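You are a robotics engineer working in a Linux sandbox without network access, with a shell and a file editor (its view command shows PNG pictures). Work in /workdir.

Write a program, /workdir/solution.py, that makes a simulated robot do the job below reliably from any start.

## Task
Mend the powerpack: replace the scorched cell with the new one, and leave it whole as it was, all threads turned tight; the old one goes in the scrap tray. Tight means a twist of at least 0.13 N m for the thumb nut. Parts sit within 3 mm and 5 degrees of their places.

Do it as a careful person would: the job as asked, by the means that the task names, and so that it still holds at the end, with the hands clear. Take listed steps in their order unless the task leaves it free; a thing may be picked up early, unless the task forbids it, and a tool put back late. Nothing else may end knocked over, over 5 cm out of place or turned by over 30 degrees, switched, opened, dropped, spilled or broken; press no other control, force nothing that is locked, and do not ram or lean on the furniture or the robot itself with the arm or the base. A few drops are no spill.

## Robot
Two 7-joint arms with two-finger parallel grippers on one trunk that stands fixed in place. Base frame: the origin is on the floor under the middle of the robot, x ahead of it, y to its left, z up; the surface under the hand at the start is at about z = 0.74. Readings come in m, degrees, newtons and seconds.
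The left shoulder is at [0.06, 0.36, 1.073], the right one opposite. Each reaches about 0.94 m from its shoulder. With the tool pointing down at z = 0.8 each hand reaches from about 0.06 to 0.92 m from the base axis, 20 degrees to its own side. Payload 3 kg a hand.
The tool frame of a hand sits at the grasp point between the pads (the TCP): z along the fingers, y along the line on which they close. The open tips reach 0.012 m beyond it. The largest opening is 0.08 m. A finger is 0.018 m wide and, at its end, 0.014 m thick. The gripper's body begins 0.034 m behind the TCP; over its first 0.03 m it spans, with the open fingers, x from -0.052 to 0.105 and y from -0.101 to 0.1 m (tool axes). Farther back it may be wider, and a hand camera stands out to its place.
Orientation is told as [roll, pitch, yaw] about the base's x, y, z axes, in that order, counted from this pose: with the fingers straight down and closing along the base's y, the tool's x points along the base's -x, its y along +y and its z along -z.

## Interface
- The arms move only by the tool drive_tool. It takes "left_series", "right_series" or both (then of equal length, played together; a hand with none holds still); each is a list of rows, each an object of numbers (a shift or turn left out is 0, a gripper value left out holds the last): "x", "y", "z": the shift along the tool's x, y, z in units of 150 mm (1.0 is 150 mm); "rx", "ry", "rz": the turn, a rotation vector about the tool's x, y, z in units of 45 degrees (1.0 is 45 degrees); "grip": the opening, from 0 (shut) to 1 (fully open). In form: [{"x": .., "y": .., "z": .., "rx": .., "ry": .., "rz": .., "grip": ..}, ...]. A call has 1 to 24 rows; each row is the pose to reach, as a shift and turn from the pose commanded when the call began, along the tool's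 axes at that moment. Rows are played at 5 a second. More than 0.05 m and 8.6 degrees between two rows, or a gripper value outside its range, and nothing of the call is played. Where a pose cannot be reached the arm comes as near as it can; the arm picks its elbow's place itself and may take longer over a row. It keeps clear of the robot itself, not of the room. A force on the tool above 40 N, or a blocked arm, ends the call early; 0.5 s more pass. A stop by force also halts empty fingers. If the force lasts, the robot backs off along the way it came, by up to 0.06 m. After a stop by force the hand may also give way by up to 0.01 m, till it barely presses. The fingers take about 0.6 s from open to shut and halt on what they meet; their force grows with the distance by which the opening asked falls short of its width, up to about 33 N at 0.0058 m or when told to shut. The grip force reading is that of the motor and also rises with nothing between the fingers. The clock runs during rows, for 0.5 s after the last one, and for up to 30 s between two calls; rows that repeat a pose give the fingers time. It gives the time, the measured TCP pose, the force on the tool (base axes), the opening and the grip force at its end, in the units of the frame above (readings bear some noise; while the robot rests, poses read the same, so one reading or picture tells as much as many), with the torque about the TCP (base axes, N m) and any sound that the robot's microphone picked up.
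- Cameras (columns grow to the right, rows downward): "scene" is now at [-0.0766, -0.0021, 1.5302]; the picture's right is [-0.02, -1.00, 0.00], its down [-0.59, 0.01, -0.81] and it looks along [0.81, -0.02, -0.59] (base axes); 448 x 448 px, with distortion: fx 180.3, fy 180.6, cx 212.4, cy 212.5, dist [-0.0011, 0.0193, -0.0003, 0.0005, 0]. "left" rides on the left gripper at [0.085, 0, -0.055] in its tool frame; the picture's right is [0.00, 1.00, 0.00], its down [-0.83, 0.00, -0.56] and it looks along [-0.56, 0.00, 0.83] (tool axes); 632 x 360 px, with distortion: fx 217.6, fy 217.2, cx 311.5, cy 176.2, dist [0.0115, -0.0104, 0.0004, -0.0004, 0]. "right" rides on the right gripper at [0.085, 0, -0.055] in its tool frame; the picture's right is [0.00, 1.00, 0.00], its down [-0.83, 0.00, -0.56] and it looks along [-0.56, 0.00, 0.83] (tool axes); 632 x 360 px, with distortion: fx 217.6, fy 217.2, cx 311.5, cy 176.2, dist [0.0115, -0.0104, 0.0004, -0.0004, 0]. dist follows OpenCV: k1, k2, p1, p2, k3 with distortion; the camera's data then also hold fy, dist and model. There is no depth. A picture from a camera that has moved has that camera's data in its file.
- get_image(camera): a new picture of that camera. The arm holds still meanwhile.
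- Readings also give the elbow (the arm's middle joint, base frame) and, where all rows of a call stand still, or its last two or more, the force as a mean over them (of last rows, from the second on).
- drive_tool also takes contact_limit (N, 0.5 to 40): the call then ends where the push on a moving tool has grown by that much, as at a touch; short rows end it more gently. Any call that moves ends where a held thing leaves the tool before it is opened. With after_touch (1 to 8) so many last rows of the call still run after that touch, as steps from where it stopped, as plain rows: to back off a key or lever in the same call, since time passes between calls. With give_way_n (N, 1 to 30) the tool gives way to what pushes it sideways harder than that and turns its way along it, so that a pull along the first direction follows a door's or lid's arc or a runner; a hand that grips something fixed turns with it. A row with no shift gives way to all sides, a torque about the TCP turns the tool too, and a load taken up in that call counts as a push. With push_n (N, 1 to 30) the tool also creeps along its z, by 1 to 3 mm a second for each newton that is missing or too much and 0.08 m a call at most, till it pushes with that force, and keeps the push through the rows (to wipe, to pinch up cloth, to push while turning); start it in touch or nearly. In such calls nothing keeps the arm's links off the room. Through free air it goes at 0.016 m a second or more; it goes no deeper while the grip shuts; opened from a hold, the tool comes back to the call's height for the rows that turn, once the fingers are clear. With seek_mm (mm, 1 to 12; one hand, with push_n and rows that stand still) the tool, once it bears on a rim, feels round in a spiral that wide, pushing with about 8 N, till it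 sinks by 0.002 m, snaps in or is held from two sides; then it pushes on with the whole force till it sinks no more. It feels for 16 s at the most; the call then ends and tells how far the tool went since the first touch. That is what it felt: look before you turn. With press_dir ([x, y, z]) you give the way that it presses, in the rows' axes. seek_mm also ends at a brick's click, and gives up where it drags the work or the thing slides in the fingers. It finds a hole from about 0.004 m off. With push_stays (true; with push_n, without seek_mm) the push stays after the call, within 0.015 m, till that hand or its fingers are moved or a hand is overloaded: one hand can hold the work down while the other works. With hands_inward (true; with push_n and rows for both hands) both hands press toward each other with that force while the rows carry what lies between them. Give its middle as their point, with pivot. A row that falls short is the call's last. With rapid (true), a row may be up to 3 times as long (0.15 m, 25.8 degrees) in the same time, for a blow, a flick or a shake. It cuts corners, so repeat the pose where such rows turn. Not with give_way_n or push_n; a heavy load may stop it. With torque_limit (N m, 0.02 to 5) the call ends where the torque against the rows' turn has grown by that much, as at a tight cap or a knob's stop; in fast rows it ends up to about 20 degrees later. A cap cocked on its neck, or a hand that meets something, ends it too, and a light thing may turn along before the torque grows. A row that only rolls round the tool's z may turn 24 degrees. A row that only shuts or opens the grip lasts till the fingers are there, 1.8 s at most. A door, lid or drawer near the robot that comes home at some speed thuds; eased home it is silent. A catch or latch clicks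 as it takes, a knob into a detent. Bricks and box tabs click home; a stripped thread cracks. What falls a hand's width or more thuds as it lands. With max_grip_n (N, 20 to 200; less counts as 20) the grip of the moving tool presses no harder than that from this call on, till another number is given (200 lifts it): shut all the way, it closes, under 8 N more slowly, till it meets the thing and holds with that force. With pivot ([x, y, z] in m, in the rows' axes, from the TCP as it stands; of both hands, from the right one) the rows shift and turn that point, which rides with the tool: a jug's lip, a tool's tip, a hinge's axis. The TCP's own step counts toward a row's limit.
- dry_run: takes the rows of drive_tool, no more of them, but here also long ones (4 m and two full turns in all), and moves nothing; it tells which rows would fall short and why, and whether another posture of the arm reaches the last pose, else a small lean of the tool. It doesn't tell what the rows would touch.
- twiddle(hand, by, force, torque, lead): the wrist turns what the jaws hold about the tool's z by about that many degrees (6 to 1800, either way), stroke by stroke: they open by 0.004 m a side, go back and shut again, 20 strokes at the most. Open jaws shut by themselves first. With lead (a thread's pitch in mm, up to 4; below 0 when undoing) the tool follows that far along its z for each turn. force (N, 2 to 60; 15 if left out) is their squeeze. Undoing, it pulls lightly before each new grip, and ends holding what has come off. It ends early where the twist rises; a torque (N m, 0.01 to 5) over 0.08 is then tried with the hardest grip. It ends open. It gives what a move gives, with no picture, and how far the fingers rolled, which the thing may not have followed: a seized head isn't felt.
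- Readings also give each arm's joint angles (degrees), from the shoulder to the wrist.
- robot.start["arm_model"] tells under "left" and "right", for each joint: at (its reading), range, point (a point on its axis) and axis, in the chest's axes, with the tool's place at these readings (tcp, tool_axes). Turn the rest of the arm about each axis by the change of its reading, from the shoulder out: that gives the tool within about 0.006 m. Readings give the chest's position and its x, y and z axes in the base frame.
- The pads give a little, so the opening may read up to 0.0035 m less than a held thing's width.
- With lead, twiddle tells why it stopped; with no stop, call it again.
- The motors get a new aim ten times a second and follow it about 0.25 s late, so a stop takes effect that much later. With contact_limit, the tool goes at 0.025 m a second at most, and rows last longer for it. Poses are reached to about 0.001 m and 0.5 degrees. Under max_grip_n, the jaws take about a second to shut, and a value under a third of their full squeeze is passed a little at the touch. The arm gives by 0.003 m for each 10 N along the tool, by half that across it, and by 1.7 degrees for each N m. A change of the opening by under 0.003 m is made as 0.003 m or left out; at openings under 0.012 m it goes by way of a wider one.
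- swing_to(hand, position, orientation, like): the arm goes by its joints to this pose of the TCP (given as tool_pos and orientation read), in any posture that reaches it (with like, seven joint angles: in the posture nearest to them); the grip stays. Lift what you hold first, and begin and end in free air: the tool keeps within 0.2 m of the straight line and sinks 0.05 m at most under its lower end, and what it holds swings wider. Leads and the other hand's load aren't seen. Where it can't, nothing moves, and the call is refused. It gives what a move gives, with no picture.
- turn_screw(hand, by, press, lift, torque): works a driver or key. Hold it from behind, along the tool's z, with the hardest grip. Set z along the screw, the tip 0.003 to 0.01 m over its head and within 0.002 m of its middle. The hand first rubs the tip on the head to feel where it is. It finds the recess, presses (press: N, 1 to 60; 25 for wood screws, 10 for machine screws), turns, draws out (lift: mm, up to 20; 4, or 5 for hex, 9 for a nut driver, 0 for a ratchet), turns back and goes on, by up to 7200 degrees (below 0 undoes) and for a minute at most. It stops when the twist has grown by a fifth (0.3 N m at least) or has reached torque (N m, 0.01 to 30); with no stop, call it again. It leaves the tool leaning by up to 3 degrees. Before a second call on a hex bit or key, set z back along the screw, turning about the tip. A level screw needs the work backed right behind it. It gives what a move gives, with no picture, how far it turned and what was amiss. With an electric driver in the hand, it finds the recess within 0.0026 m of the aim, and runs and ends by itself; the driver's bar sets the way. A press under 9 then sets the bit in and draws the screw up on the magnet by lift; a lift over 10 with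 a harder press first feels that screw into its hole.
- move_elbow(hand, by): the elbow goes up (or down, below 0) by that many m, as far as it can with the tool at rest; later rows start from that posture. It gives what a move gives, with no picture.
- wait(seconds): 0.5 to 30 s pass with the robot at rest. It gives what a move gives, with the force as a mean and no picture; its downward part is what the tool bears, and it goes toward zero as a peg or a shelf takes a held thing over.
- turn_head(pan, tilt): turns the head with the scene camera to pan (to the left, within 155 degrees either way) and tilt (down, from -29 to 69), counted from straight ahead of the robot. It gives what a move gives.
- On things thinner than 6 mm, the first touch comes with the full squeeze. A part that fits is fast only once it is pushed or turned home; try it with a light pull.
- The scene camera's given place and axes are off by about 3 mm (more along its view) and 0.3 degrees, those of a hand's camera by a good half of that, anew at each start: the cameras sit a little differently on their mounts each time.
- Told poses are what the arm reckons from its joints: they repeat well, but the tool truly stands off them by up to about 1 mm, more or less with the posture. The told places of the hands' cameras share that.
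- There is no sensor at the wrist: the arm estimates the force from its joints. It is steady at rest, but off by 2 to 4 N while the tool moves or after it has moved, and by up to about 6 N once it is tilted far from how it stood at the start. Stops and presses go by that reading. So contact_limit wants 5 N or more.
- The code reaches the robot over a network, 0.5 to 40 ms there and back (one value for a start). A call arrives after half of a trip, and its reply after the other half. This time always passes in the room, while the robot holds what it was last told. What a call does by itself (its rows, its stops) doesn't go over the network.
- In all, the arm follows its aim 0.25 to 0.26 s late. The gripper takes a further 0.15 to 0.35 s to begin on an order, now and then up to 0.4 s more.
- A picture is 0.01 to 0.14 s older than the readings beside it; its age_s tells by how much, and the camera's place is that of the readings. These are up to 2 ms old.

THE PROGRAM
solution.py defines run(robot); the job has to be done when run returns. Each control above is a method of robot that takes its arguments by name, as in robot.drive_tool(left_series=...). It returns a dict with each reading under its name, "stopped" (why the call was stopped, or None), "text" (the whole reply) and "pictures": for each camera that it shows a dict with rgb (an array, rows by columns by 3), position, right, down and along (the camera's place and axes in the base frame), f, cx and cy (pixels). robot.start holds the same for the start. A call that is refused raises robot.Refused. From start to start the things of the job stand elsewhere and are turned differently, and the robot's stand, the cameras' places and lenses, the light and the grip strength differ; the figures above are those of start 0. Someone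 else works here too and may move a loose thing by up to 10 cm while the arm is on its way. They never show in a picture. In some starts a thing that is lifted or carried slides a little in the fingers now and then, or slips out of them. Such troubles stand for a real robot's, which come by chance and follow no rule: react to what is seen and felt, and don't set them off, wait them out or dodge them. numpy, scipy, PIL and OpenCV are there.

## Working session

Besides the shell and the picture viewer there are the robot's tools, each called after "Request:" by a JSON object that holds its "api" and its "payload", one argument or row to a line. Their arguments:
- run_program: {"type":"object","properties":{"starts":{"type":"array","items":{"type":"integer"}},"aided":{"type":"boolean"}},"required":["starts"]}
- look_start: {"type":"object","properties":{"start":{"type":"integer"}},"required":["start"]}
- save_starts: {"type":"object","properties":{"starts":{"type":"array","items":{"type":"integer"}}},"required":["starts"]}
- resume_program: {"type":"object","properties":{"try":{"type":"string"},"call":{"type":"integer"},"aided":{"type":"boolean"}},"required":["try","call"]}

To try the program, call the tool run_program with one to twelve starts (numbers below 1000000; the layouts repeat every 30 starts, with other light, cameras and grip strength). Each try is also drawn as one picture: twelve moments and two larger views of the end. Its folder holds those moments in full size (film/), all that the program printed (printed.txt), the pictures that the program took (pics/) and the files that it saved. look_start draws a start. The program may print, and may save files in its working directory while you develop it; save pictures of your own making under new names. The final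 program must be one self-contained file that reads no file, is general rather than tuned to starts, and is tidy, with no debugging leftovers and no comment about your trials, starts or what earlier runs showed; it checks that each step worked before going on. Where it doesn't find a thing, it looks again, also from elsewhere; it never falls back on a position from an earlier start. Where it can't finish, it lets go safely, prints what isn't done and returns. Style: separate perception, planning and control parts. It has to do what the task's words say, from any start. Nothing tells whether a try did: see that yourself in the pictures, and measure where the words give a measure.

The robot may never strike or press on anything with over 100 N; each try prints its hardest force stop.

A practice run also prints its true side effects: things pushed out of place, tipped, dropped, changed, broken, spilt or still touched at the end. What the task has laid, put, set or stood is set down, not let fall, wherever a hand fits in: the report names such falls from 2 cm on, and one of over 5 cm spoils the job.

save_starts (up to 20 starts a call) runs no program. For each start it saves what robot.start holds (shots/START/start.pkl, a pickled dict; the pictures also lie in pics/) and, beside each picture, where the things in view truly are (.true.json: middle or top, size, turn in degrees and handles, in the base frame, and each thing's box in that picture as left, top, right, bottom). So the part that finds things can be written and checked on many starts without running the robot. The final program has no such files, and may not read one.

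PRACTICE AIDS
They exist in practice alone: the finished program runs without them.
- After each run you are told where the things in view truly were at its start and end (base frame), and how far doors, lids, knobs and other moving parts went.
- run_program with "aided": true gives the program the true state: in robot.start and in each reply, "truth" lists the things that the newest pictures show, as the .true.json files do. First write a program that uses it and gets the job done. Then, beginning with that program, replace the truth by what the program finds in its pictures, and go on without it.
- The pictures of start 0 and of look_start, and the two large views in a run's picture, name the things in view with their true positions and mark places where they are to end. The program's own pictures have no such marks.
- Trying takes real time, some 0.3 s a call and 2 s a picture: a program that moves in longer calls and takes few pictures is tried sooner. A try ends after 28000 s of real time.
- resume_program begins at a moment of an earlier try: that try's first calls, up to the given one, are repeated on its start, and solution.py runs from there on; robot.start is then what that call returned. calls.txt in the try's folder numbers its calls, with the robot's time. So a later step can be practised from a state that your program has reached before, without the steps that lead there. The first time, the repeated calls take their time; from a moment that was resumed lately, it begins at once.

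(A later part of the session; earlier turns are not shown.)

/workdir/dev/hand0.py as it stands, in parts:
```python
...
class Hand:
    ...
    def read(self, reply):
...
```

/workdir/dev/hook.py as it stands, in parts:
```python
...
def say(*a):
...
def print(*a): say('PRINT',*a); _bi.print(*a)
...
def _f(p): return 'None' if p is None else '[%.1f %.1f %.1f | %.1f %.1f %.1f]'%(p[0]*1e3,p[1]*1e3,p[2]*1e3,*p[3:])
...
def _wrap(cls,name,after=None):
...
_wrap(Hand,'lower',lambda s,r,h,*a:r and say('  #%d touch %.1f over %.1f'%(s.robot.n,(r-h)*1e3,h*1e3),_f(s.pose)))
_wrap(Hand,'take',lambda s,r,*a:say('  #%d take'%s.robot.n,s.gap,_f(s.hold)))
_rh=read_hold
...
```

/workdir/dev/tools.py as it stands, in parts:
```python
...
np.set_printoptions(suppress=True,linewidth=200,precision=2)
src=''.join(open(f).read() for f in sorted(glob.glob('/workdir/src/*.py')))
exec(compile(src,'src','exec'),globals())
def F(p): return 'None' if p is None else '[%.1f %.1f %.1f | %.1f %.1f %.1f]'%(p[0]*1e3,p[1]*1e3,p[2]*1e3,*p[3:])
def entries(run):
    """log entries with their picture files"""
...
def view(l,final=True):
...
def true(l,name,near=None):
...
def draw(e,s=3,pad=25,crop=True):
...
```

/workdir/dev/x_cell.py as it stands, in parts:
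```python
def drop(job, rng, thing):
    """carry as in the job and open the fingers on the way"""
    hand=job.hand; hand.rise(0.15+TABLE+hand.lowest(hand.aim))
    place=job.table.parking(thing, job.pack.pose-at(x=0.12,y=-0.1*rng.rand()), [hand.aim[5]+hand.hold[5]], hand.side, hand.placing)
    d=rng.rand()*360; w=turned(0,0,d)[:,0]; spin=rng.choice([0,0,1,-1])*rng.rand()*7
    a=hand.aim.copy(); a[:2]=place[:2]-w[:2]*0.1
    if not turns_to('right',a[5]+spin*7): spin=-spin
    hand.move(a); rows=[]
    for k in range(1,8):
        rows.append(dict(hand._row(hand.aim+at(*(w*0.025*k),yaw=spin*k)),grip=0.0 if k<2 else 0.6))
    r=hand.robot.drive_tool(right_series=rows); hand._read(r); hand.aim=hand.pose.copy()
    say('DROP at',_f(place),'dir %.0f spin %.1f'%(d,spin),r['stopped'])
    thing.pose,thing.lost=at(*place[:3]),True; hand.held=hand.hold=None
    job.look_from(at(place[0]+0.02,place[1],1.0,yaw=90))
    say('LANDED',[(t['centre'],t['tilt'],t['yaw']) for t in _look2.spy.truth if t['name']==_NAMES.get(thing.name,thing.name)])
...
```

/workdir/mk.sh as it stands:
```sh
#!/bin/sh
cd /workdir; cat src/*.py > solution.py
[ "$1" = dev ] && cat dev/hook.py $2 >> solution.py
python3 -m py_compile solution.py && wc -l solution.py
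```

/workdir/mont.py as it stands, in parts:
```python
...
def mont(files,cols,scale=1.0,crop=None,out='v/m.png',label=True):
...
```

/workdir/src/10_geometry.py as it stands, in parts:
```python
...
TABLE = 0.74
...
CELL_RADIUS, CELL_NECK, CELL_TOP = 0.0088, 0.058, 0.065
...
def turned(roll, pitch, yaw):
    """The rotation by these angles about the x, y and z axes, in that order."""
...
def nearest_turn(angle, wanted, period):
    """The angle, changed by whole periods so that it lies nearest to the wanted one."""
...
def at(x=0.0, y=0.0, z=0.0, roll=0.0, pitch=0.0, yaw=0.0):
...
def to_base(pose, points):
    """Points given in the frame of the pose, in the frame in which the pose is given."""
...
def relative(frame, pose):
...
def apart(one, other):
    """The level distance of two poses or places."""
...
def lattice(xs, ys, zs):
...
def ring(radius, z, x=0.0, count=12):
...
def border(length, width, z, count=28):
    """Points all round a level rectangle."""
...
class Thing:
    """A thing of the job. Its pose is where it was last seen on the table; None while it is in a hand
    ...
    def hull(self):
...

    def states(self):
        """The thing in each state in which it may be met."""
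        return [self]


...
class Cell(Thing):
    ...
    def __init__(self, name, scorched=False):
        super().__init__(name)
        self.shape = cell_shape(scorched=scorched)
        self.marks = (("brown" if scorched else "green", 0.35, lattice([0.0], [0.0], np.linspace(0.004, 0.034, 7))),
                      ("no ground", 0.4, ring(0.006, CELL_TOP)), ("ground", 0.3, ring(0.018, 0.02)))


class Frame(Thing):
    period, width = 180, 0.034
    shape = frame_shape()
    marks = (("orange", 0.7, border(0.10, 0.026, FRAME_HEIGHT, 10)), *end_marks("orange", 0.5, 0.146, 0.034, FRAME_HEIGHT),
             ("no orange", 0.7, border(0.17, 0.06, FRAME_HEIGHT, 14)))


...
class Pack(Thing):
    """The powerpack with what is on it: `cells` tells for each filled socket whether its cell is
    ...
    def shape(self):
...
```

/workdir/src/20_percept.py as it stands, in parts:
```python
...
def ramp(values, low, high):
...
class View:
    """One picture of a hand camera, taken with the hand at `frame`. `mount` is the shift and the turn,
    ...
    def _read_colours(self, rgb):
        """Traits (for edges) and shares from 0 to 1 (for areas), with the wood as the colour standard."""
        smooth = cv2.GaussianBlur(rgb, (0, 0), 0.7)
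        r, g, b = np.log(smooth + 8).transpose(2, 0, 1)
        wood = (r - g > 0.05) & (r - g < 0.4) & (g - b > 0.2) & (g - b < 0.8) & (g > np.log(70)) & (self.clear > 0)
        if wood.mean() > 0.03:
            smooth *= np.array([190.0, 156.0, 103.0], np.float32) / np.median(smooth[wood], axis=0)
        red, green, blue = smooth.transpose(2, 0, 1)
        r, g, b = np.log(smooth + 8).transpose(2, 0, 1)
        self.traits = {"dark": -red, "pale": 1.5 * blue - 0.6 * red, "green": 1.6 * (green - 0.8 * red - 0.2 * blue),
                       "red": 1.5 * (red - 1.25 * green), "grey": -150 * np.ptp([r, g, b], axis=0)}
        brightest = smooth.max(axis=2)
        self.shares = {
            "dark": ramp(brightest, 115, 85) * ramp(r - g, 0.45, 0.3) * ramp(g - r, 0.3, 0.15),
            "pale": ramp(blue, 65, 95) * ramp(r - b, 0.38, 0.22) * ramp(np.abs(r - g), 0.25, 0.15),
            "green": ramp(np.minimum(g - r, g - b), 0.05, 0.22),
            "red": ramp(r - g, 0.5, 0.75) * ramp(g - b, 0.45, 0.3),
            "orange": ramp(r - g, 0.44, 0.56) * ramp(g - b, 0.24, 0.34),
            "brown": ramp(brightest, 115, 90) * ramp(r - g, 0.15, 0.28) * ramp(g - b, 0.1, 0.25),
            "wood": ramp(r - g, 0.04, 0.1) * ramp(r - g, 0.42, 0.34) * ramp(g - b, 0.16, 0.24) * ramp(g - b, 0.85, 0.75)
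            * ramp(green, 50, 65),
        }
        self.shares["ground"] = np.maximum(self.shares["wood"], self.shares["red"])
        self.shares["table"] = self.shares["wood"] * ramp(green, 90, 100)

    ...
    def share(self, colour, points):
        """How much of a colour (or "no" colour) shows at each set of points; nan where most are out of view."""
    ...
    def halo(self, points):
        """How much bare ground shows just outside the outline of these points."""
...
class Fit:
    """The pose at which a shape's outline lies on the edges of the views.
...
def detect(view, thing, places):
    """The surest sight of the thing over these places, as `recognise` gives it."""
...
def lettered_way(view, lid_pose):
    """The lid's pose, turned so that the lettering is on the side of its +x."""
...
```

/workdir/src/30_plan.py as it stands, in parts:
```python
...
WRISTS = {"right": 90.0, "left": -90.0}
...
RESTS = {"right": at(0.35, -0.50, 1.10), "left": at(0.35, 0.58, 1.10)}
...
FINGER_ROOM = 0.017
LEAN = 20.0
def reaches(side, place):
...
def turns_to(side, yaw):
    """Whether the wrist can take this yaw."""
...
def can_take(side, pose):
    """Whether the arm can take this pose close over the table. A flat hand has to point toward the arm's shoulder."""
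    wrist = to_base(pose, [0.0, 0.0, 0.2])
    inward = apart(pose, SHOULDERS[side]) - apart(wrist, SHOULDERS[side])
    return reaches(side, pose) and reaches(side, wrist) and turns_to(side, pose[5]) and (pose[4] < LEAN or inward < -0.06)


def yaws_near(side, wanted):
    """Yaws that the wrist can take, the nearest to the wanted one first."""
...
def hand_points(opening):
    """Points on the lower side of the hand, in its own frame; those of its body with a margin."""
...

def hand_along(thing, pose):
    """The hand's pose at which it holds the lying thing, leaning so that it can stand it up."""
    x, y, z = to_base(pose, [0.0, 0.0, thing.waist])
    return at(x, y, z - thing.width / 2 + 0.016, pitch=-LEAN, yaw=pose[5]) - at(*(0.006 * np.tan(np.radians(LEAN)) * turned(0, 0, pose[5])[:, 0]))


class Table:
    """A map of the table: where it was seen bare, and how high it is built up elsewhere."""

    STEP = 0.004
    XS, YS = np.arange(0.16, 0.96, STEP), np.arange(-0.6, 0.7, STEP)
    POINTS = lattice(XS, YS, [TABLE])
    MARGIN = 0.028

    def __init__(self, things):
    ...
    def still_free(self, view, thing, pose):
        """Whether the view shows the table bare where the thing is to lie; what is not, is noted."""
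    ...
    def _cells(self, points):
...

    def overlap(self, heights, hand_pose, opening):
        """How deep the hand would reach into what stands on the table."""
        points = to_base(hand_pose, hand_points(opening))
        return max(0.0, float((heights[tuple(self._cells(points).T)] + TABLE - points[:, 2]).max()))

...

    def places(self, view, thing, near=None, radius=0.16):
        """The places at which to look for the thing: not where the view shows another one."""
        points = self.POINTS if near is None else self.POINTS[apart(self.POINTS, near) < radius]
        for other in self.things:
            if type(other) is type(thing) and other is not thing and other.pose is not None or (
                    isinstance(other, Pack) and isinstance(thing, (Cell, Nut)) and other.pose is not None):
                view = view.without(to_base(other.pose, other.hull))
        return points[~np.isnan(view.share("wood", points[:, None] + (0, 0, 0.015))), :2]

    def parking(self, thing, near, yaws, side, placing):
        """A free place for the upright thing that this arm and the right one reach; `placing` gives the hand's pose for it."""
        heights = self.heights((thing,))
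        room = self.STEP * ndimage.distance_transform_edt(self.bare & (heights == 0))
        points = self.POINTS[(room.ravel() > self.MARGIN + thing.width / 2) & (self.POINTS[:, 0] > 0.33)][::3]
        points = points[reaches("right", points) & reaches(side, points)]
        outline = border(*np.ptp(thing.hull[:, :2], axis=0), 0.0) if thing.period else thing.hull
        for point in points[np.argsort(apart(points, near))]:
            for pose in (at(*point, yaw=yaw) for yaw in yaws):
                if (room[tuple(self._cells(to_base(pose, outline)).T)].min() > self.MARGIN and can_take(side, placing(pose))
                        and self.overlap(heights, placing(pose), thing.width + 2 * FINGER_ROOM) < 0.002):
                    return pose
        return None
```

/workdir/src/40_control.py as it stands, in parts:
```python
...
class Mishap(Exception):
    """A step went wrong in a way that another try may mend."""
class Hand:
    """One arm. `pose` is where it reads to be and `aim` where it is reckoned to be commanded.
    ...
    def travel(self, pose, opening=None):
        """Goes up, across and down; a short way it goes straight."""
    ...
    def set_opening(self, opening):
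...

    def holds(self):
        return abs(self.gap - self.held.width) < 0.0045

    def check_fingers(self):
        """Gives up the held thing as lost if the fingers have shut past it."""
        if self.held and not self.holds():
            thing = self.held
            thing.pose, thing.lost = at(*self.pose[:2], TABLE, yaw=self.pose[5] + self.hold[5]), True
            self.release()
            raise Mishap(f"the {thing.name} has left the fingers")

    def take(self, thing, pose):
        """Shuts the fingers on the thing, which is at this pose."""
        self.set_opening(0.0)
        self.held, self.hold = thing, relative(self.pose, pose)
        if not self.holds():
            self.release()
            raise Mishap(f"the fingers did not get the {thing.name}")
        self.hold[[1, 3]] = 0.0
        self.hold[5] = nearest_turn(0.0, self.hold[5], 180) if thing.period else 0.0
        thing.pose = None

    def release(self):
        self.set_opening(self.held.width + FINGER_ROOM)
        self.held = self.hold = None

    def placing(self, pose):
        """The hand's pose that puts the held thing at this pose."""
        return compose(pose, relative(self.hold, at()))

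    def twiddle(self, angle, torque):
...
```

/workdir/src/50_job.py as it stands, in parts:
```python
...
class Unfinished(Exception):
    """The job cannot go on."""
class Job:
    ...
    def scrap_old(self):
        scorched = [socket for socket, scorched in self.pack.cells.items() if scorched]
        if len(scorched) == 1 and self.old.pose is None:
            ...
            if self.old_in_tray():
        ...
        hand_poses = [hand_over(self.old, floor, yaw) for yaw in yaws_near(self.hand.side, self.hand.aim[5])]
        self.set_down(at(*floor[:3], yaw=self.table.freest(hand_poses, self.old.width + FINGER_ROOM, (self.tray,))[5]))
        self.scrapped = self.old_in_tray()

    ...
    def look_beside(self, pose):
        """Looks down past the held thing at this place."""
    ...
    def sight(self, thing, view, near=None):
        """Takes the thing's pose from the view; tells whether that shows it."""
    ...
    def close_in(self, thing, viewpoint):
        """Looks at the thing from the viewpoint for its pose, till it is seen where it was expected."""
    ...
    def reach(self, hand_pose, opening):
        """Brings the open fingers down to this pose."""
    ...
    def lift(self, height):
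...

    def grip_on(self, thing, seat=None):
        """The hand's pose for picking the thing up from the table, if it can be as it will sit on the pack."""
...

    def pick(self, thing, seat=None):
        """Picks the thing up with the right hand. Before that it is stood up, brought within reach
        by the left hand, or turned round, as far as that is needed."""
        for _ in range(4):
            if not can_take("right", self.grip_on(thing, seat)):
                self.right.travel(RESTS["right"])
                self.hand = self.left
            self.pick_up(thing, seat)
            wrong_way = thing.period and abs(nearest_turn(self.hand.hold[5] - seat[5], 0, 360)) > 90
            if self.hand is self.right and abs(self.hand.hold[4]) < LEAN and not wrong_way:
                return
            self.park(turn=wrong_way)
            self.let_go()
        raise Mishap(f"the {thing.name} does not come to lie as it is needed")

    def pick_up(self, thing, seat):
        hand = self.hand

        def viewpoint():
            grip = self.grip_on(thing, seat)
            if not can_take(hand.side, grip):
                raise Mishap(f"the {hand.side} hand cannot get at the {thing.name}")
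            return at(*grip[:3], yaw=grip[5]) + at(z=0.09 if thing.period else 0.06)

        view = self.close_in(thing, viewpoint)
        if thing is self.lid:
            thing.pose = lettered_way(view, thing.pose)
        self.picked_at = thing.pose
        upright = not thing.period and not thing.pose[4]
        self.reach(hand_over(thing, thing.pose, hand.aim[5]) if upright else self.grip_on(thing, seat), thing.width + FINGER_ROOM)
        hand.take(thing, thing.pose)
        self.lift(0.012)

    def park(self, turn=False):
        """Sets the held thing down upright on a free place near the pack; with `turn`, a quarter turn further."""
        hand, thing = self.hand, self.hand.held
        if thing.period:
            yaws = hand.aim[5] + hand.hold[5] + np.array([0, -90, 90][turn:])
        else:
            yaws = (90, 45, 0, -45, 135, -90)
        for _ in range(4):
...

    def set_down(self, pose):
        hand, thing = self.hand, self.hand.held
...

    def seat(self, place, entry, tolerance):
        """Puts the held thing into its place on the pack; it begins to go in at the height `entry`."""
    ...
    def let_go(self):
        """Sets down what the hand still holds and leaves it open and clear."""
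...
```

View /workdir/v/a.png

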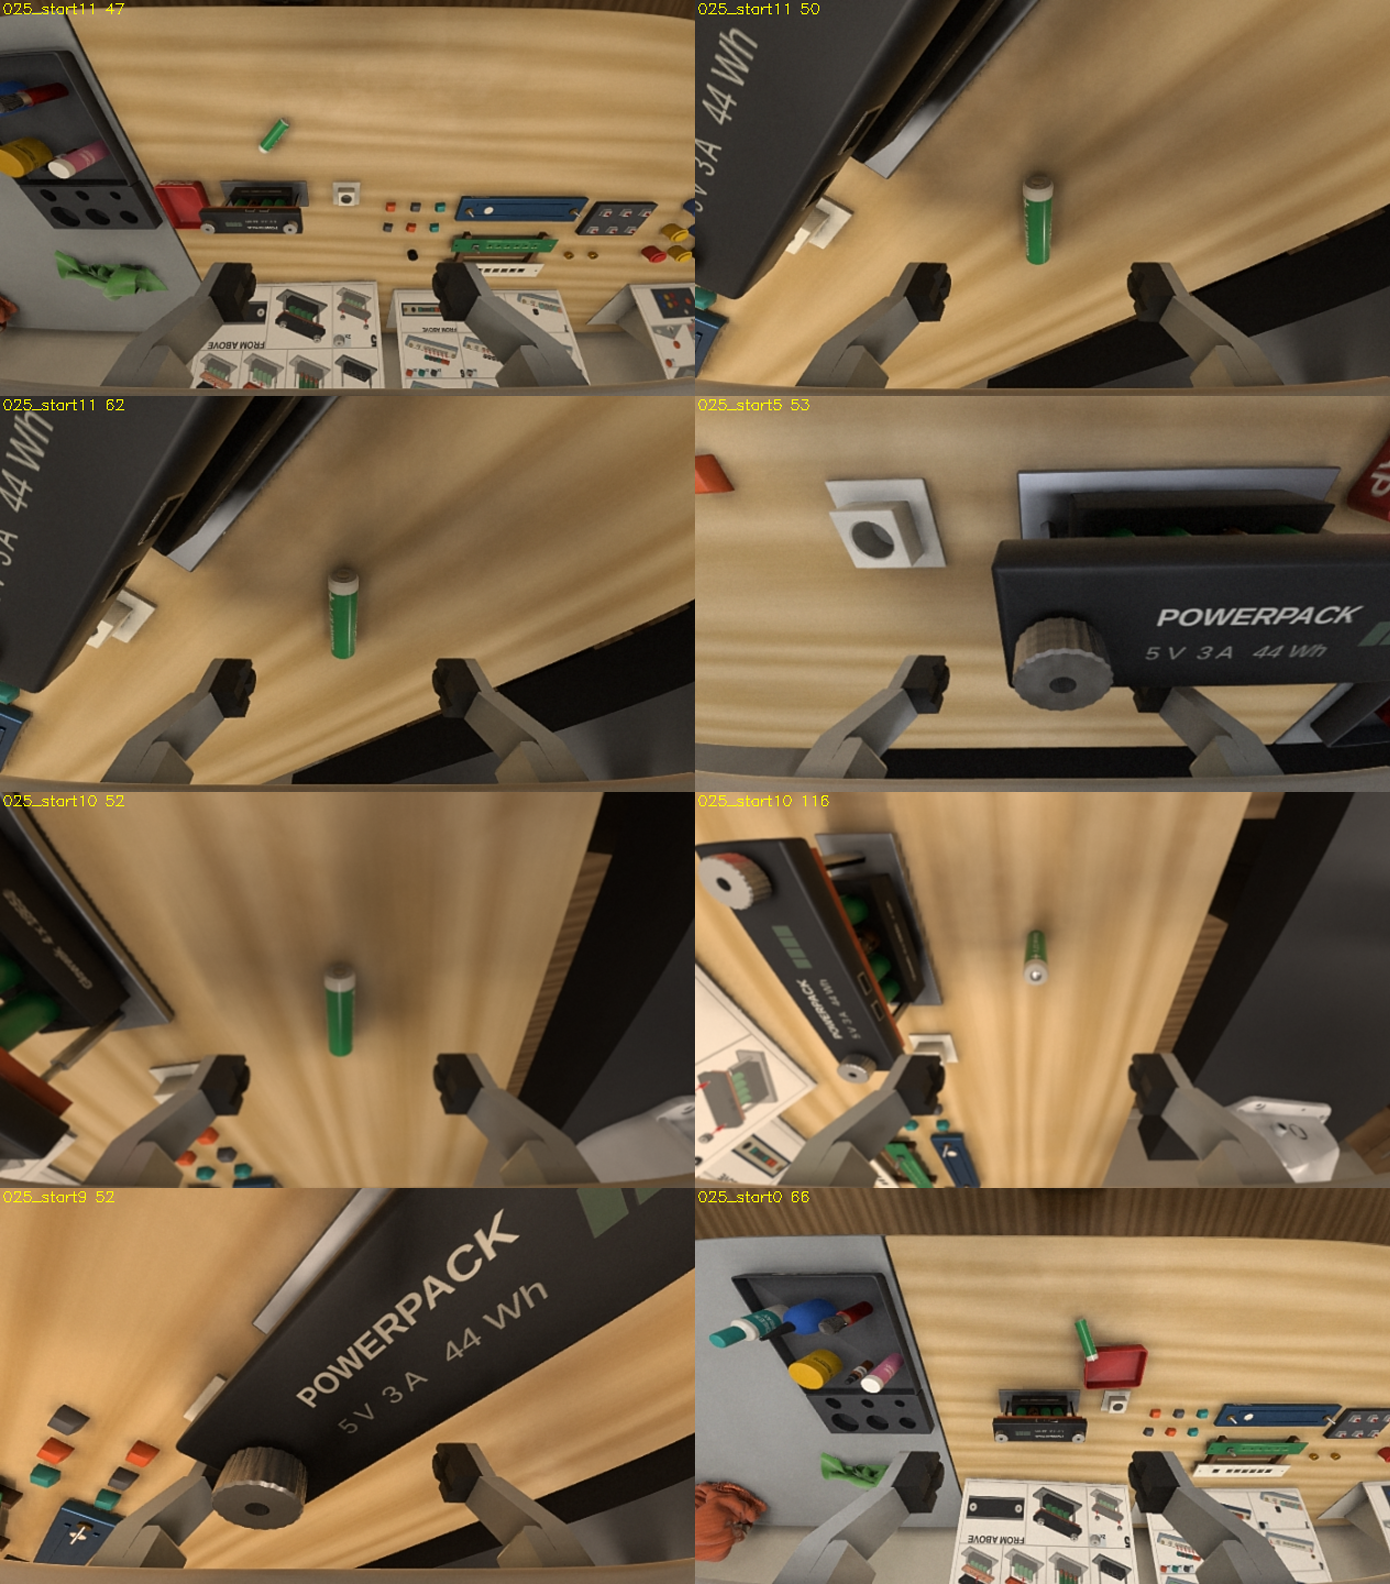

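```bash
cd /workdir/dev && cat > u8.py <<'E'
from tools import *
ims=[]
for a in sys.argv[1:]:
    run,n=a.split(':'); l=[l for l in entries(run) if l['n']==int(n)][0]; v=view(l); t=true(l,'new cell'); th=Cell('c'); c=np.array(t['centre'])
    poses=[at(c[0],c[1],TABLE)] if t['tilt']<10 or t['tilt']>170 else [at(*(c+turned(0,0,y)[:,0]*0.033)[:2],TABLE+CELL_RADIUS,0,-90,y) for y in (t['yaw']+90,t['yaw']-90)]
    for p in poses:
        fit=Fit([v],th.shape,p,Fit.FLAT if p[4] else Fit.ROUND,reaches=(4,3,2))
        print(a,F(p),F(fit.pose),'sup %.2f seen %.0f halo %.2f'%(fit.support,fit.seen,v.halo(to_base(fit.pose,th.hull))),[round(float(v.share(cn,to_base(fit.pose,pts))),2) for cn,_,pts in th.marks])
        ims.append(draw(fit.edges[0],4,12))
mont([cv2.resize(i,(int(i.shape[1]*400/i.shape[0]),400)) for i in ims],8,1,out='/workdir/v/a.png')
E
python3 u8.py 025_start10:116 025_start10:144 025_start11:50 025_start10:52 025_start6:114
```

```text
025_start10:116 [385.0 11.0 740.0 | 0.0 0.0 0.0] [384.5 11.2 740.0 | 0.0 0.0 0.0] sup 0.77 seen 77 halo 1.00 [0.25, 1.0, 0.92]
025_start10:144 [396.0 8.0 740.0 | 0.0 0.0 0.0] [395.6 7.9 740.0 | 0.0 0.0 0.0] sup 0.80 seen 76 halo 1.00 [0.18, 1.0, 0.92]
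025_start11:50 [474.1 65.5 748.8 | 0.0 -90.0 -43.0] [471.9 68.2 748.8 | 0.0 -90.0 -43.3] sup 0.40 seen 108 halo 0.99 [0.71, 1.0, 0.67]
025_start11:50 [425.9 110.5 748.8 | 0.0 -90.0 -223.0] [425.3 112.0 748.8 | 0.0 -90.0 -223.3] sup 0.65 seen 104 halo 1.00 [1.0, 0.0, 0.67]
025_start10:52 [363.3 61.5 748.8 | 0.0 -90.0 260.0] [364.0 65.1 748.8 | 0.0 -90.0 259.9] sup 0.59 seen 109 halo 1.00 [0.71, 1.0, 0.63]
025_start10:52 [374.7 126.5 748.8 | 0.0 -90.0 80.0] [374.8 128.3 748.8 | 0.0 -90.0 80.5] sup 0.82 seen 104 halo 1.00 [1.0, 0.08, 0.67]
025_start6:114 [383.0 0.0 740.0 | 0.0 0.0 0.0] [382.5 4.2 740.0 | 0.0 0.0 0.0] sup 0.81 seen 88 halo 1.00 [1.0, 0.74, 0.67]
```

View /workdir/v/a.png

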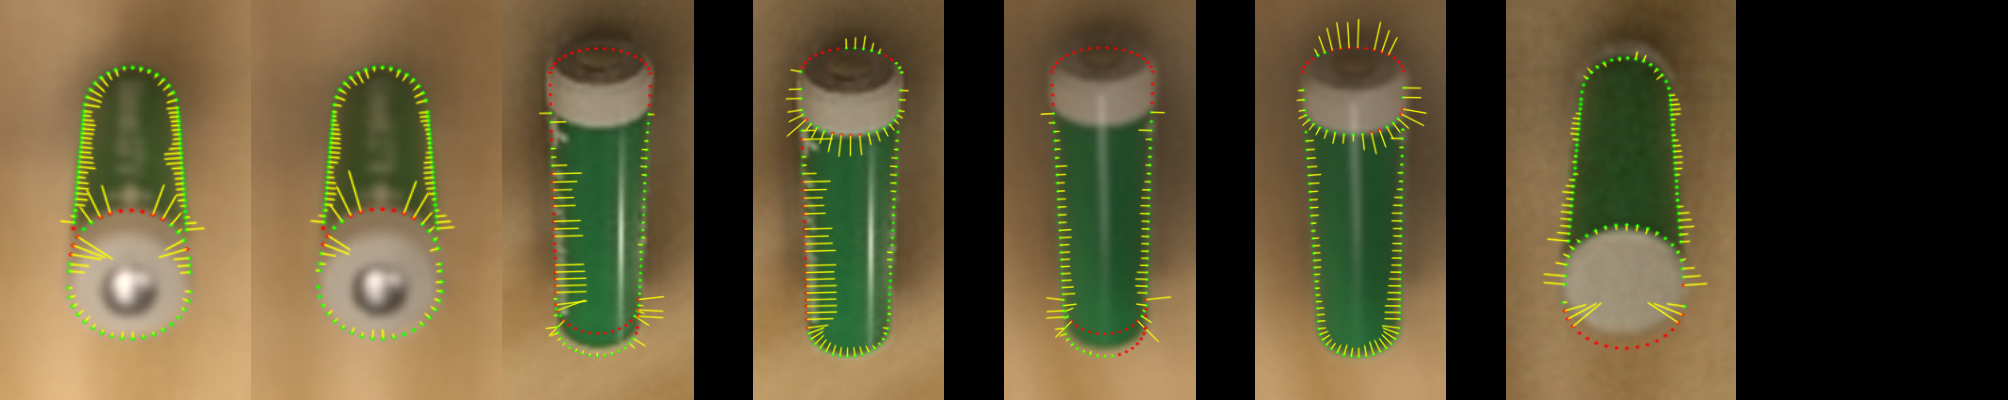

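```bash
cd /workdir && cat > dev/ed.py <<'E'
def sub(f,a,b):
    s=open(f).read(); assert s.count(a)==1,(f,a,s.count(a)); open(f,'w').write(s.replace(a,b))
def between(f,a,b,new):
    s=open(f).read(); i=s.index(a); j=s.index(b,i); open(f,'w').write(s[:i]+new+s[j:])
G,P,L,C,J=('/workdir/src/'+n+'.py' for n in ('10_geometry','20_percept','30_plan','40_control','50_job'))
E
cd dev && python3 - <<'E'
from ed import *
sub(P,'"green": ramp(np.minimum(g - r, g - b), 0.05, 0.22),','"green": ramp(g - r, -0.04, 0.1) * ramp(g - b, 0.1, 0.22),')
between(G,'        self.marks = (("brown" if scorched','\n\n\nclass Frame','''        sleeve, cap = (np.concatenate([ring(0.005, z, count=4) for z in heights]) for heights in ((0.006, 0.018, 0.03), (0.063,)))
        self.marks = (("brown" if scorched else "green", 0.35, sleeve), ("no ground" if scorched else "no green", 0.4, cap),
                      ("ground", 0.3, ring(0.018, 0.02)))''')
between(L,'def hand_along(','class Table','''def leaning(pose, pitch):
    """The hand's pose, leaning so that the ends of the pads stay where they are and clear of the table."""
    tilted = at(*pose[:3], pitch=pitch, yaw=pose[5])
    return tilted + at(*0.005 * turned(*tilted[3:])[:2, 2], 0.002 * bool(pitch))


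def grips(thing, side, seat):
    """The poses at which a hand can pick the thing up, the best first: straight over it, or,
    if it has fallen over, leaning so that it can be stood up."""
    pose, best = thing.pose, []
    if pose[4]:
        low = at(z=Thing.hold_at - thing.width / 2)
        best = [leaning(at(*to_base(pose, [0.0, 0.0, thing.waist]), yaw=pose[5]) + low, -LEAN)]
        spots = [at(*to_base(pose, [0.0, 0.0, thing.hull[:, 2].max() / 2])) + low]
        yaws = pose[5] + np.array([0, 180, 90, 270, 25, -25, 155, 205])
    else:
        spots = [at(*to_base(pose, [x, 0.0, thing.hold_at])) for x in ((0.0, 0.03, -0.03, 0.055, -0.055) if thing.period else (0.0,))]
        yaws = pose[5] - seat[5] + np.array([0, 180, 20, -20, 160, 200]) if thing.period else yaws_near(side, WRISTS[side])
    others = [leaning(spot + at(yaw=yaw), pitch) for pitch in (0, LEAN, -LEAN, 2 * LEAN) for spot in spots for yaw in yaws]
    return [grip for grip in best + others if can_take(side, grip)]


def span(thing, hold):
    """The size of a thing between the fingers at this hold."""
    return np.ptp(to_base(hold, thing.hull)[:, 1])


''')
sub(L,"(pose[4] < LEAN or inward < -0.06)","(pose[4] < 2.5 * LEAN or inward < -0.06)")
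between(L,'    def overlap(','    def places(','''    def _depth(self, heights, points):
        return max(0.0, float((heights[tuple(self._cells(points).T)] + TABLE - points[:, 2]).max()))

    def overlap(self, heights, hand_pose, opening):
        """How deep the hand would reach into what stands on the table."""
        return self._depth(heights, to_base(hand_pose, hand_points(opening)))

    def freest(self, hand_poses, opening, without=()):
        """The first of these poses among those that leave the hand the most room."""
        heights = self.heights(without)
        return min(hand_poses, key=lambda pose: round(self.overlap(heights, pose, opening), 3))

    def grip(self, thing, sides, seat):
        """The side and the pose of the hand that gets at the thing best; None if no hand does."""
        heights = self.heights((thing,))
        for room, allowed in ((2 * FINGER_ROOM, 0.002), (FINGER_ROOM, 0.002), (FINGER_ROOM, 0.009)):
            for side in sides:
                for pose in grips(thing, side, seat):
                    opening = min(span(thing, relative(pose, thing.pose)) + room, Hand.FULL_OPENING)
                    if self.overlap(heights, pose, opening) < allowed:
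                        return side, pose
        return None, None

    def vantage(self, thing, side, wanted):
        """The pose nearest to the wanted one at which the hand is free and its camera has the thing in sight."""
        heights, top = self.heights((thing,)), to_base(thing.pose, thing.hull)

        def hindrance(pose):
            rays = top + np.linspace(0.1, 1.0, 19)[:, None, None] * (to_base(pose, View.EYE) - top)
            return round(self.overlap(heights, pose - at(z=0.01), Hand.FULL_OPENING), 3), round(self._depth(heights, rays.reshape(-1, 3)), 2)

        yaws = [wanted[5]] + yaws_near(side, nearest_turn(wanted[5], WRISTS[side], 360))
        return min((at(*wanted[:2], wanted[2] + up, yaw=yaw) for up in (0.0, 0.04, 0.08) for yaw in yaws if turns_to(side, yaw)), key=hindrance)

''')
between(C,'    def holds(','    def check_fingers','''    def holds(self):
        return abs(self.gap - span(self.held, self.hold)) < 0.0045

''')
between(C,'    def take(','    def placing','''    def take(self, thing, pose):
        """Shuts the fingers on the thing, which is at this pose and lines up with them."""
        self.set_opening(0.0)
        if thing.period or pose[4]:
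            pose = at(*pose[:5], nearest_turn(self.pose[5], pose[5], 90))
        else:
            pose = at(*pose[:5], self.pose[5])
        self.held, self.hold = thing, relative(at(*self.pose[:3], 0.0, *self.pose[4:]), pose)
        self.hold[1] -= to_base(self.hold, thing.hull)[:, 1].mean()
        if not self.holds():
            self.release()
            raise Mishap(f"the fingers did not get the {thing.name}")
        thing.pose = None

    def release(self):
        self.set_opening(span(self.held, self.hold) + FINGER_ROOM)
        self.held = self.hold = None

''')
between(J,'    def grip_on(','    def set_down(','''    def pick(self, thing, seat=None):
        """Picks the thing up with the right hand straight over it. Where that cannot be done, one of the
        hands first brings it to a free place, and stands it up or turns it round."""
        for _ in range(5):
            side, _ = self.table.grip(thing, ("right", "left"), seat)
            if side == "left":
                self.right.travel(RESTS["right"])
                self.hand = self.left
            self.pick_up(thing, seat)
            hold = self.hand.hold
            wrong_way = thing.period and abs(nearest_turn(hold[5] - seat[5], 0, 360)) > 90
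            if self.hand is self.right and abs(hold[0]) < 0.01 and abs(hold[4]) < LEAN / 2 and not wrong_way:
                return
            self.park(turn=wrong_way)
            self.let_go()
        raise Mishap(f"the {thing.name} does not come to lie as it is needed")

    def pick_up(self, thing, seat):
        hand = self.hand

        def grip():
            _, pose = self.table.grip(thing, (hand.side,), seat)
            if pose is None:
                thing.lost = True
                raise Mishap(f"the {hand.side} hand cannot get at the {thing.name}")
            return pose

        view = self.close_in(thing, lambda: self.table.vantage(thing, hand.side, grip() + at(z=0.09 if thing.period else 0.06)))
        if thing is self.lid:
            thing.pose = lettered_way(view, thing.pose)
        self.picked_at, pose = thing.pose, grip()
        self.reach(pose, span(thing, relative(pose, thing.pose)) + FINGER_ROOM)
        hand.take(thing, thing.pose)
        self.lift(0.012)

    def park(self, turn=False):
        """Sets the held thing down on a free place near the pack, upright if the hand can lean that far;
        with `turn`, a quarter turn further."""
        hand, thing = self.hand, self.hand.held
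        for _ in range(4):
            place = self.table.parking(thing, self.pack.pose - at(x=0.12), attitudes(thing, hand, turn), hand.side, hand.placing)
            if place is None:
                break
            if self.table.still_free(self.look_beside(place), thing, place):
                self.set_down(place)
                return self.close_in(thing, lambda: self.table.vantage(thing, hand.side, at(*thing.pose[:2], 0.85, yaw=hand.aim[5])
                                                                       + at(z=0.0 if thing.pose[4] else thing.hold_at - 0.02)))
        raise Unfinished(f"there is no free place for the {thing.name}")

''')
sub(L,'def span(thing, hold):','''def attitudes(thing, hand, turn):
    """The ways to set the held thing down, the best first, as poses over the origin."""
    if thing.period:
        return [at(z=TABLE, yaw=hand.aim[5] + hand.hold[5] + yaw) for yaw in (0, -90, 90)[turn:]]
    yaws = (90, 45, 0, -45, 135, -90)
    if np.allclose(hand.hold[[3, 5]], 0, atol=5) and hand.hold[4] > -95 + LEAN:
        return [at(z=TABLE, yaw=yaw) for yaw in yaws]
    return [at(z=TABLE + thing.width / 2, pitch=-90, yaw=yaw) for yaw in (0, 45, 90)]


def span(thing, hold):''')
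between(L,'    def parking(','\n\n\n','''    def parking(self, thing, near, attitudes, side, placing):
        """A free place for the thing that this arm and the right one reach; `placing` gives the hand's pose for it."""
        heights = self.heights((thing,))
        room = self.STEP * ndimage.distance_transform_edt(self.bare & (heights == 0))
        points = self.POINTS[(room.ravel() > self.MARGIN + thing.width / 2) & (self.POINTS[:, 0] > 0.33)][::3]
        points = points[reaches("right", points) & reaches(side, points)]
        outline = np.concatenate([thing.hull, border(*np.ptp(thing.hull[:, :2], axis=0), 0.0)]) if thing.period else thing.hull
        for point in points[np.argsort(apart(points, near))]:
            for pose in (attitude + at(*point[:2]) for attitude in attitudes):
                if room[tuple(self._cells(to_base(pose, outline)).T)].min() > self.MARGIN and can_take(side, placing(pose)):
                    hand_poses = [placing(pose)] + grips(thing.moved_to(pose), "right", at())[:bool(pose[4])]
                    if all(self.overlap(heights, hand_pose, thing.width + 2 * FINGER_ROOM) < 0.002 for hand_pose in hand_poses):
                        return pose
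        return None''')
sub(G,'''    def states(self):
        """The thing in each state in which it may be met."""''','''    def moved_to(self, pose):
        twin = copy.copy(self)
        twin.pose = pose
        return twin

    def states(self):
        """The thing in each state in which it may be met."""''')
sub(J,"self.set_down(at(*floor[:3]","self.set_down(at(*floor[:3]")
E
cat > u9.py <<'E'
from tools import *
for run in sys.argv[1:]:
    out=[]
    for l in entries(run):
        t=true(l,'new cell')
        if l['held'] or not t or l['by'][1]!='look_from' or t['centre'][2]>0.776 or l['by'][2] not in('close_in','search') or l['by'][3]=='inspect': continue
        v=view(l); c=np.array(t['centre']); th=Cell('c'); tb=Table([th]); pk=Pack('p'); tp=true(l,'powerpack base') or true(l,'contact lid')
        if tp: pk.pose=at(*tp['centre'][:2],TABLE,yaw=tp['yaw']); tb.things.append(pk)
        s,p=detect(v,th,tb.places(v,th,c))
        if p is None: out.append('%d:none'%l['n']); continue
        e=(to_base(p,[0,0,0.033])-c)*1e3
        out.append('%d:%.2f t%d(%.0f %.0f %s)'%(l['n'],s,t['tilt'],e[0],e[1],'y%.0f'%(p[5]%360) if p[4] else 'up'))
    print(run,' '.join(out[:14]))
E
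python3 u9.py 025_start0 025_start4 025_start5 025_start6 025_start8 025_start9 025_start10 025_start11
```

```text
025_start0 33:0.82 t0(-0 0 up) 47:0.90 t0(-2 -0 up) 50:0.87 t0(-0 -0 up) 66:0.62 t61(6 3 up) 70:none 74:0.63 t61(5 2 up) 78:none 82:0.63 t61(6 2 up) 86:none 90:0.63 t61(5 2 up) 94:none 98:0.61 t61(6 2 up) 104:0.63 t61(5 2 up)
025_start4 33:0.91 t0(0 -0 up) 47:0.98 t90(-0 -1 y143) 50:0.87 t90(-1 1 y142) 55:0.77 t90(-4 4 y323) 60:0.86 t90(-1 1 y143) 65:0.52 t90(10 -7 y142) 73:0.97 t90(0 -1 y142) 76:0.83 t90(-1 1 y142) 81:0.78 t90(-4 4 y323) 86:0.88 t90(-1 1 y143) 91:0.79 t90(-4 4 y323) 99:0.98 t90(-0 -1 y143)
025_start5 33:0.82 t0(-0 0 up) 49:0.71 t90(-5 0 y359) 53:none 56:0.57 t90(2 -1 y180) 59:0.79 t90(-1 0 y179) 63:none 66:0.56 t90(2 -1 y180) 69:0.65 t90(-10 -0 y359) 76:0.65 t90(-5 0 y359) 80:none 83:0.58 t90(1 -1 y180) 86:none 90:0.74 t90(-5 0 y358) 94:none
025_start6 33:0.86 t0(-1 1 up) 48:0.65 t90(7 2 y202) 52:0.70 t90(2 1 y21) 57:0.59 t90(5 2 y202) 62:0.73 t90(2 1 y21) 81:0.90 t90(-1 1 y234) 87:0.71 t90(4 10 y241) 109:0.77 t180(-2 -3 up) 114:0.81 t180(-0 4 up) 134:0.84 t180(-0 3 up)
025_start8 33:0.83 t0(-0 -0 up) 49:0.97 t90(1 -0 y262) 54:0.48 t90(-4 -21 y83) 77:0.87 t0(-2 -1 up) 82:0.85 t0(0 -0 up) 96:0.39 t83(-9 -4 up) 99:0.72 t83(6 -2 y192)
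025_start9 33:0.81 t0(0 -1 up) 49:0.78 t82(-2 -1 y134) 52:none 55:0.70 t82(-4 5 y317) 58:none 61:0.69 t82(-4 5 y317) 64:none 67:0.73 t82(-4 5 y317) 70:none 73:0.70 t82(-4 5 y317) 79:0.71 t82(-4 5 y317) 82:none 85:0.71 t82(-4 4 y317) 88:none
025_start10 33:0.63 t0(1 -1 up) 49:0.85 t90(-0 1 y80) 52:0.83 t90(0 2 y80) 73:0.78 t0(0 0 up) 75:0.81 t0(0 0 up) 91:0.86 t90(1 -1 y2) 95:0.84 t90(1 -0 y2) 116:0.77 t0(-0 0 up) 119:0.90 t0(-1 1 up) 122:0.73 t0(-1 0 up) 125:0.83 t0(-0 -0 up) 144:0.80 t0(-0 -0 up) 147:0.90 t0(0 1 up) 150:0.74 t0(-0 0 up)
025_start11 33:0.86 t0(0 -1 up) 47:0.81 t90(-5 5 y317) 50:0.65 t90(-1 1 y137) 53:0.80 t90(-4 5 y317) 56:0.70 t90(-1 1 y137) 59:0.80 t90(-5 6 y317) 62:0.70 t90(-1 1 y137) 67:0.54 t90(-4 5 y318) 74:0.83 t90(-1 2 y137) 77:0.66 t90(-0 1 y136) 82:0.56 t90(-4 5 y317) 87:0.67 t90(-1 2 y137) 92:0.54 t90(-4 5 y318) 99:0.81 t90(-5 5 y317)
```

```bash
cd /workdir/dev && python3 - <<'E'
from ed import *
between(G,'        sleeve, cap = (','\n\n\nclass Frame','''        sleeve = np.concatenate([ring(0.005, z, count=4) for z in (0.006, 0.018, 0.03)])
        cap = lattice([0.003, 0.006], [-0.003, 0.0, 0.003], [0.0625])
        self.marks = (("brown" if scorched else "green", 0.35, sleeve), ("no ground" if scorched else "pale", 0.25, cap),
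                      ("ground", 0.3, ring(0.018, 0.02)))''')
E
python3 u9.py 025_start0 025_start4 025_start5 025_start6 025_start8 025_start9 025_start10 025_start11
```

```text
025_start0 33:0.82 t0(-0 0 up) 47:0.90 t0(-2 -0 up) 50:0.87 t0(-0 -0 up) 66:0.80 t61(6 3 y204) 70:none 74:0.80 t61(6 3 y204) 78:none 82:0.79 t61(6 3 y203) 86:none 90:0.81 t61(6 3 y203) 94:none 98:0.80 t61(7 3 y204) 104:0.81 t61(6 3 y203)
025_start4 33:0.91 t0(0 -0 up) 47:0.98 t90(-0 -1 y143) 50:0.87 t90(-1 1 y143) 55:0.78 t90(1 0 y143) 60:0.86 t90(-1 1 y143) 65:0.80 t90(1 0 y143) 73:0.97 t90(0 -1 y142) 76:0.83 t90(-1 1 y142) 81:0.78 t90(1 0 y143) 86:0.88 t90(-1 1 y143) 91:0.79 t90(1 0 y143) 99:0.98 t90(-0 -1 y143)
025_start5 33:0.82 t0(-0 0 up) 49:0.69 t90(-0 0 y179) 53:none 56:0.57 t90(2 -1 y180) 59:0.79 t90(-1 0 y179) 63:none 66:0.57 t90(2 -1 y180) 69:0.73 t90(-1 -0 y179) 76:0.70 t90(-1 0 y179) 80:none 83:0.58 t90(1 -1 y180) 86:none 90:0.72 t90(-0 0 y179) 94:none
025_start6 33:0.86 t0(-1 1 up) 48:0.81 t90(0 -1 y22) 52:0.71 t90(2 1 y21) 57:0.64 t90(-1 -1 y22) 62:0.73 t90(2 1 y21) 81:0.90 t90(-1 1 y234) 87:0.71 t90(4 10 y241) 109:0.77 t180(-2 -3 up) 114:0.81 t180(-0 4 up) 134:0.86 t180(-0 3 up)
025_start8 33:0.83 t0(-0 -0 up) 49:0.96 t90(1 -0 y263) 54:0.90 t90(-2 -2 y262) 77:0.87 t0(-2 -1 up) 82:0.84 t0(0 -0 up) 96:0.00 t83(1 -2 y196) 99:0.72 t83(6 -2 y192)
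025_start9 33:0.81 t0(0 -1 up) 49:0.78 t82(-2 -1 y134) 52:none 55:0.68 t82(4 -3 y137) 58:none 61:0.66 t82(4 -3 y137) 64:none 67:0.68 t82(4 -3 y137) 70:none 73:0.67 t82(4 -3 y137) 79:0.68 t82(4 -3 y137) 82:none 85:0.68 t82(4 -3 y137) 88:none
025_start10 33:0.62 t0(1 -1 up) 49:0.85 t90(-0 1 y80) 52:0.83 t90(0 2 y81) 73:0.78 t0(0 0 up) 75:0.81 t0(0 0 up) 91:0.86 t90(1 -1 y2) 95:0.85 t90(1 -0 y2) 116:0.77 t0(-0 0 up) 119:0.90 t0(-1 1 up) 122:0.73 t0(-1 0 up) 125:0.83 t0(-0 -0 up) 144:0.80 t0(-0 -0 up) 147:0.91 t0(0 1 up) 150:0.74 t0(-0 0 up)
025_start11 33:0.86 t0(0 -1 up) 47:0.84 t90(-0 1 y137) 50:0.65 t90(-1 1 y137) 53:0.84 t90(-1 2 y137) 56:0.70 t90(-1 1 y137) 59:0.84 t90(-1 2 y137) 62:0.70 t90(-1 1 y137) 67:0.64 t90(-0 1 y137) 74:0.83 t90(-1 2 y137) 77:0.69 t90(-0 1 y136) 82:0.66 t90(0 1 y137) 87:0.68 t90(-1 2 y136) 92:0.64 t90(-0 2 y137) 99:0.84 t90(-1 2 y137)
```

```bash
cd /workdir && python3 - <<'E'
s=open('dev/x_cell.py').read()
s=s.replace("[hand.aim[5]+hand.hold[5]], hand.side","[at(z=TABLE,yaw=hand.aim[5]+hand.hold[5])], hand.side")
open('dev/x_cell.py','w').write(s)
s=open('dev/hook.py').read()
s=s.replace("_wrap(Hand,'take',lambda s,r,*a:say('  #%d take'%s.robot.n,s.gap,_f(s.hold)))","_wrap(Hand,'take',lambda s,r,*a:say('  #%d take'%s.robot.n,s.side[0],s.gap,_f(s.hold),'hand %.0f %.0f'%(s.pose[4],s.pose[5])))")
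open('dev/hook.py','w').write(s)
E
cat > brief.sh <<'E'
#!/bin/sh
# brief.sh runs... : condensed traces
for r in "$@"; do echo "== $r"; grep -E "${PAT:-PRINT|STOP|DROP|LANDED|False|SLID|search|Error|not free}" $r/trace.txt | sed -E 's/drive_tool stopped in row [0-9]+ \((right|left) hand\): //; s/; the commanded pose is now[a-z ]*//; s/\.0\b//g; s/  +/ /g; s/thumb //; s/While trying to //' | cut -c1-${W:-170} | head -${N:-30}; done
E
chmod +x brief.sh; ./mk.sh dev dev/x_cell.py
```

```text
1497 solution.py
```

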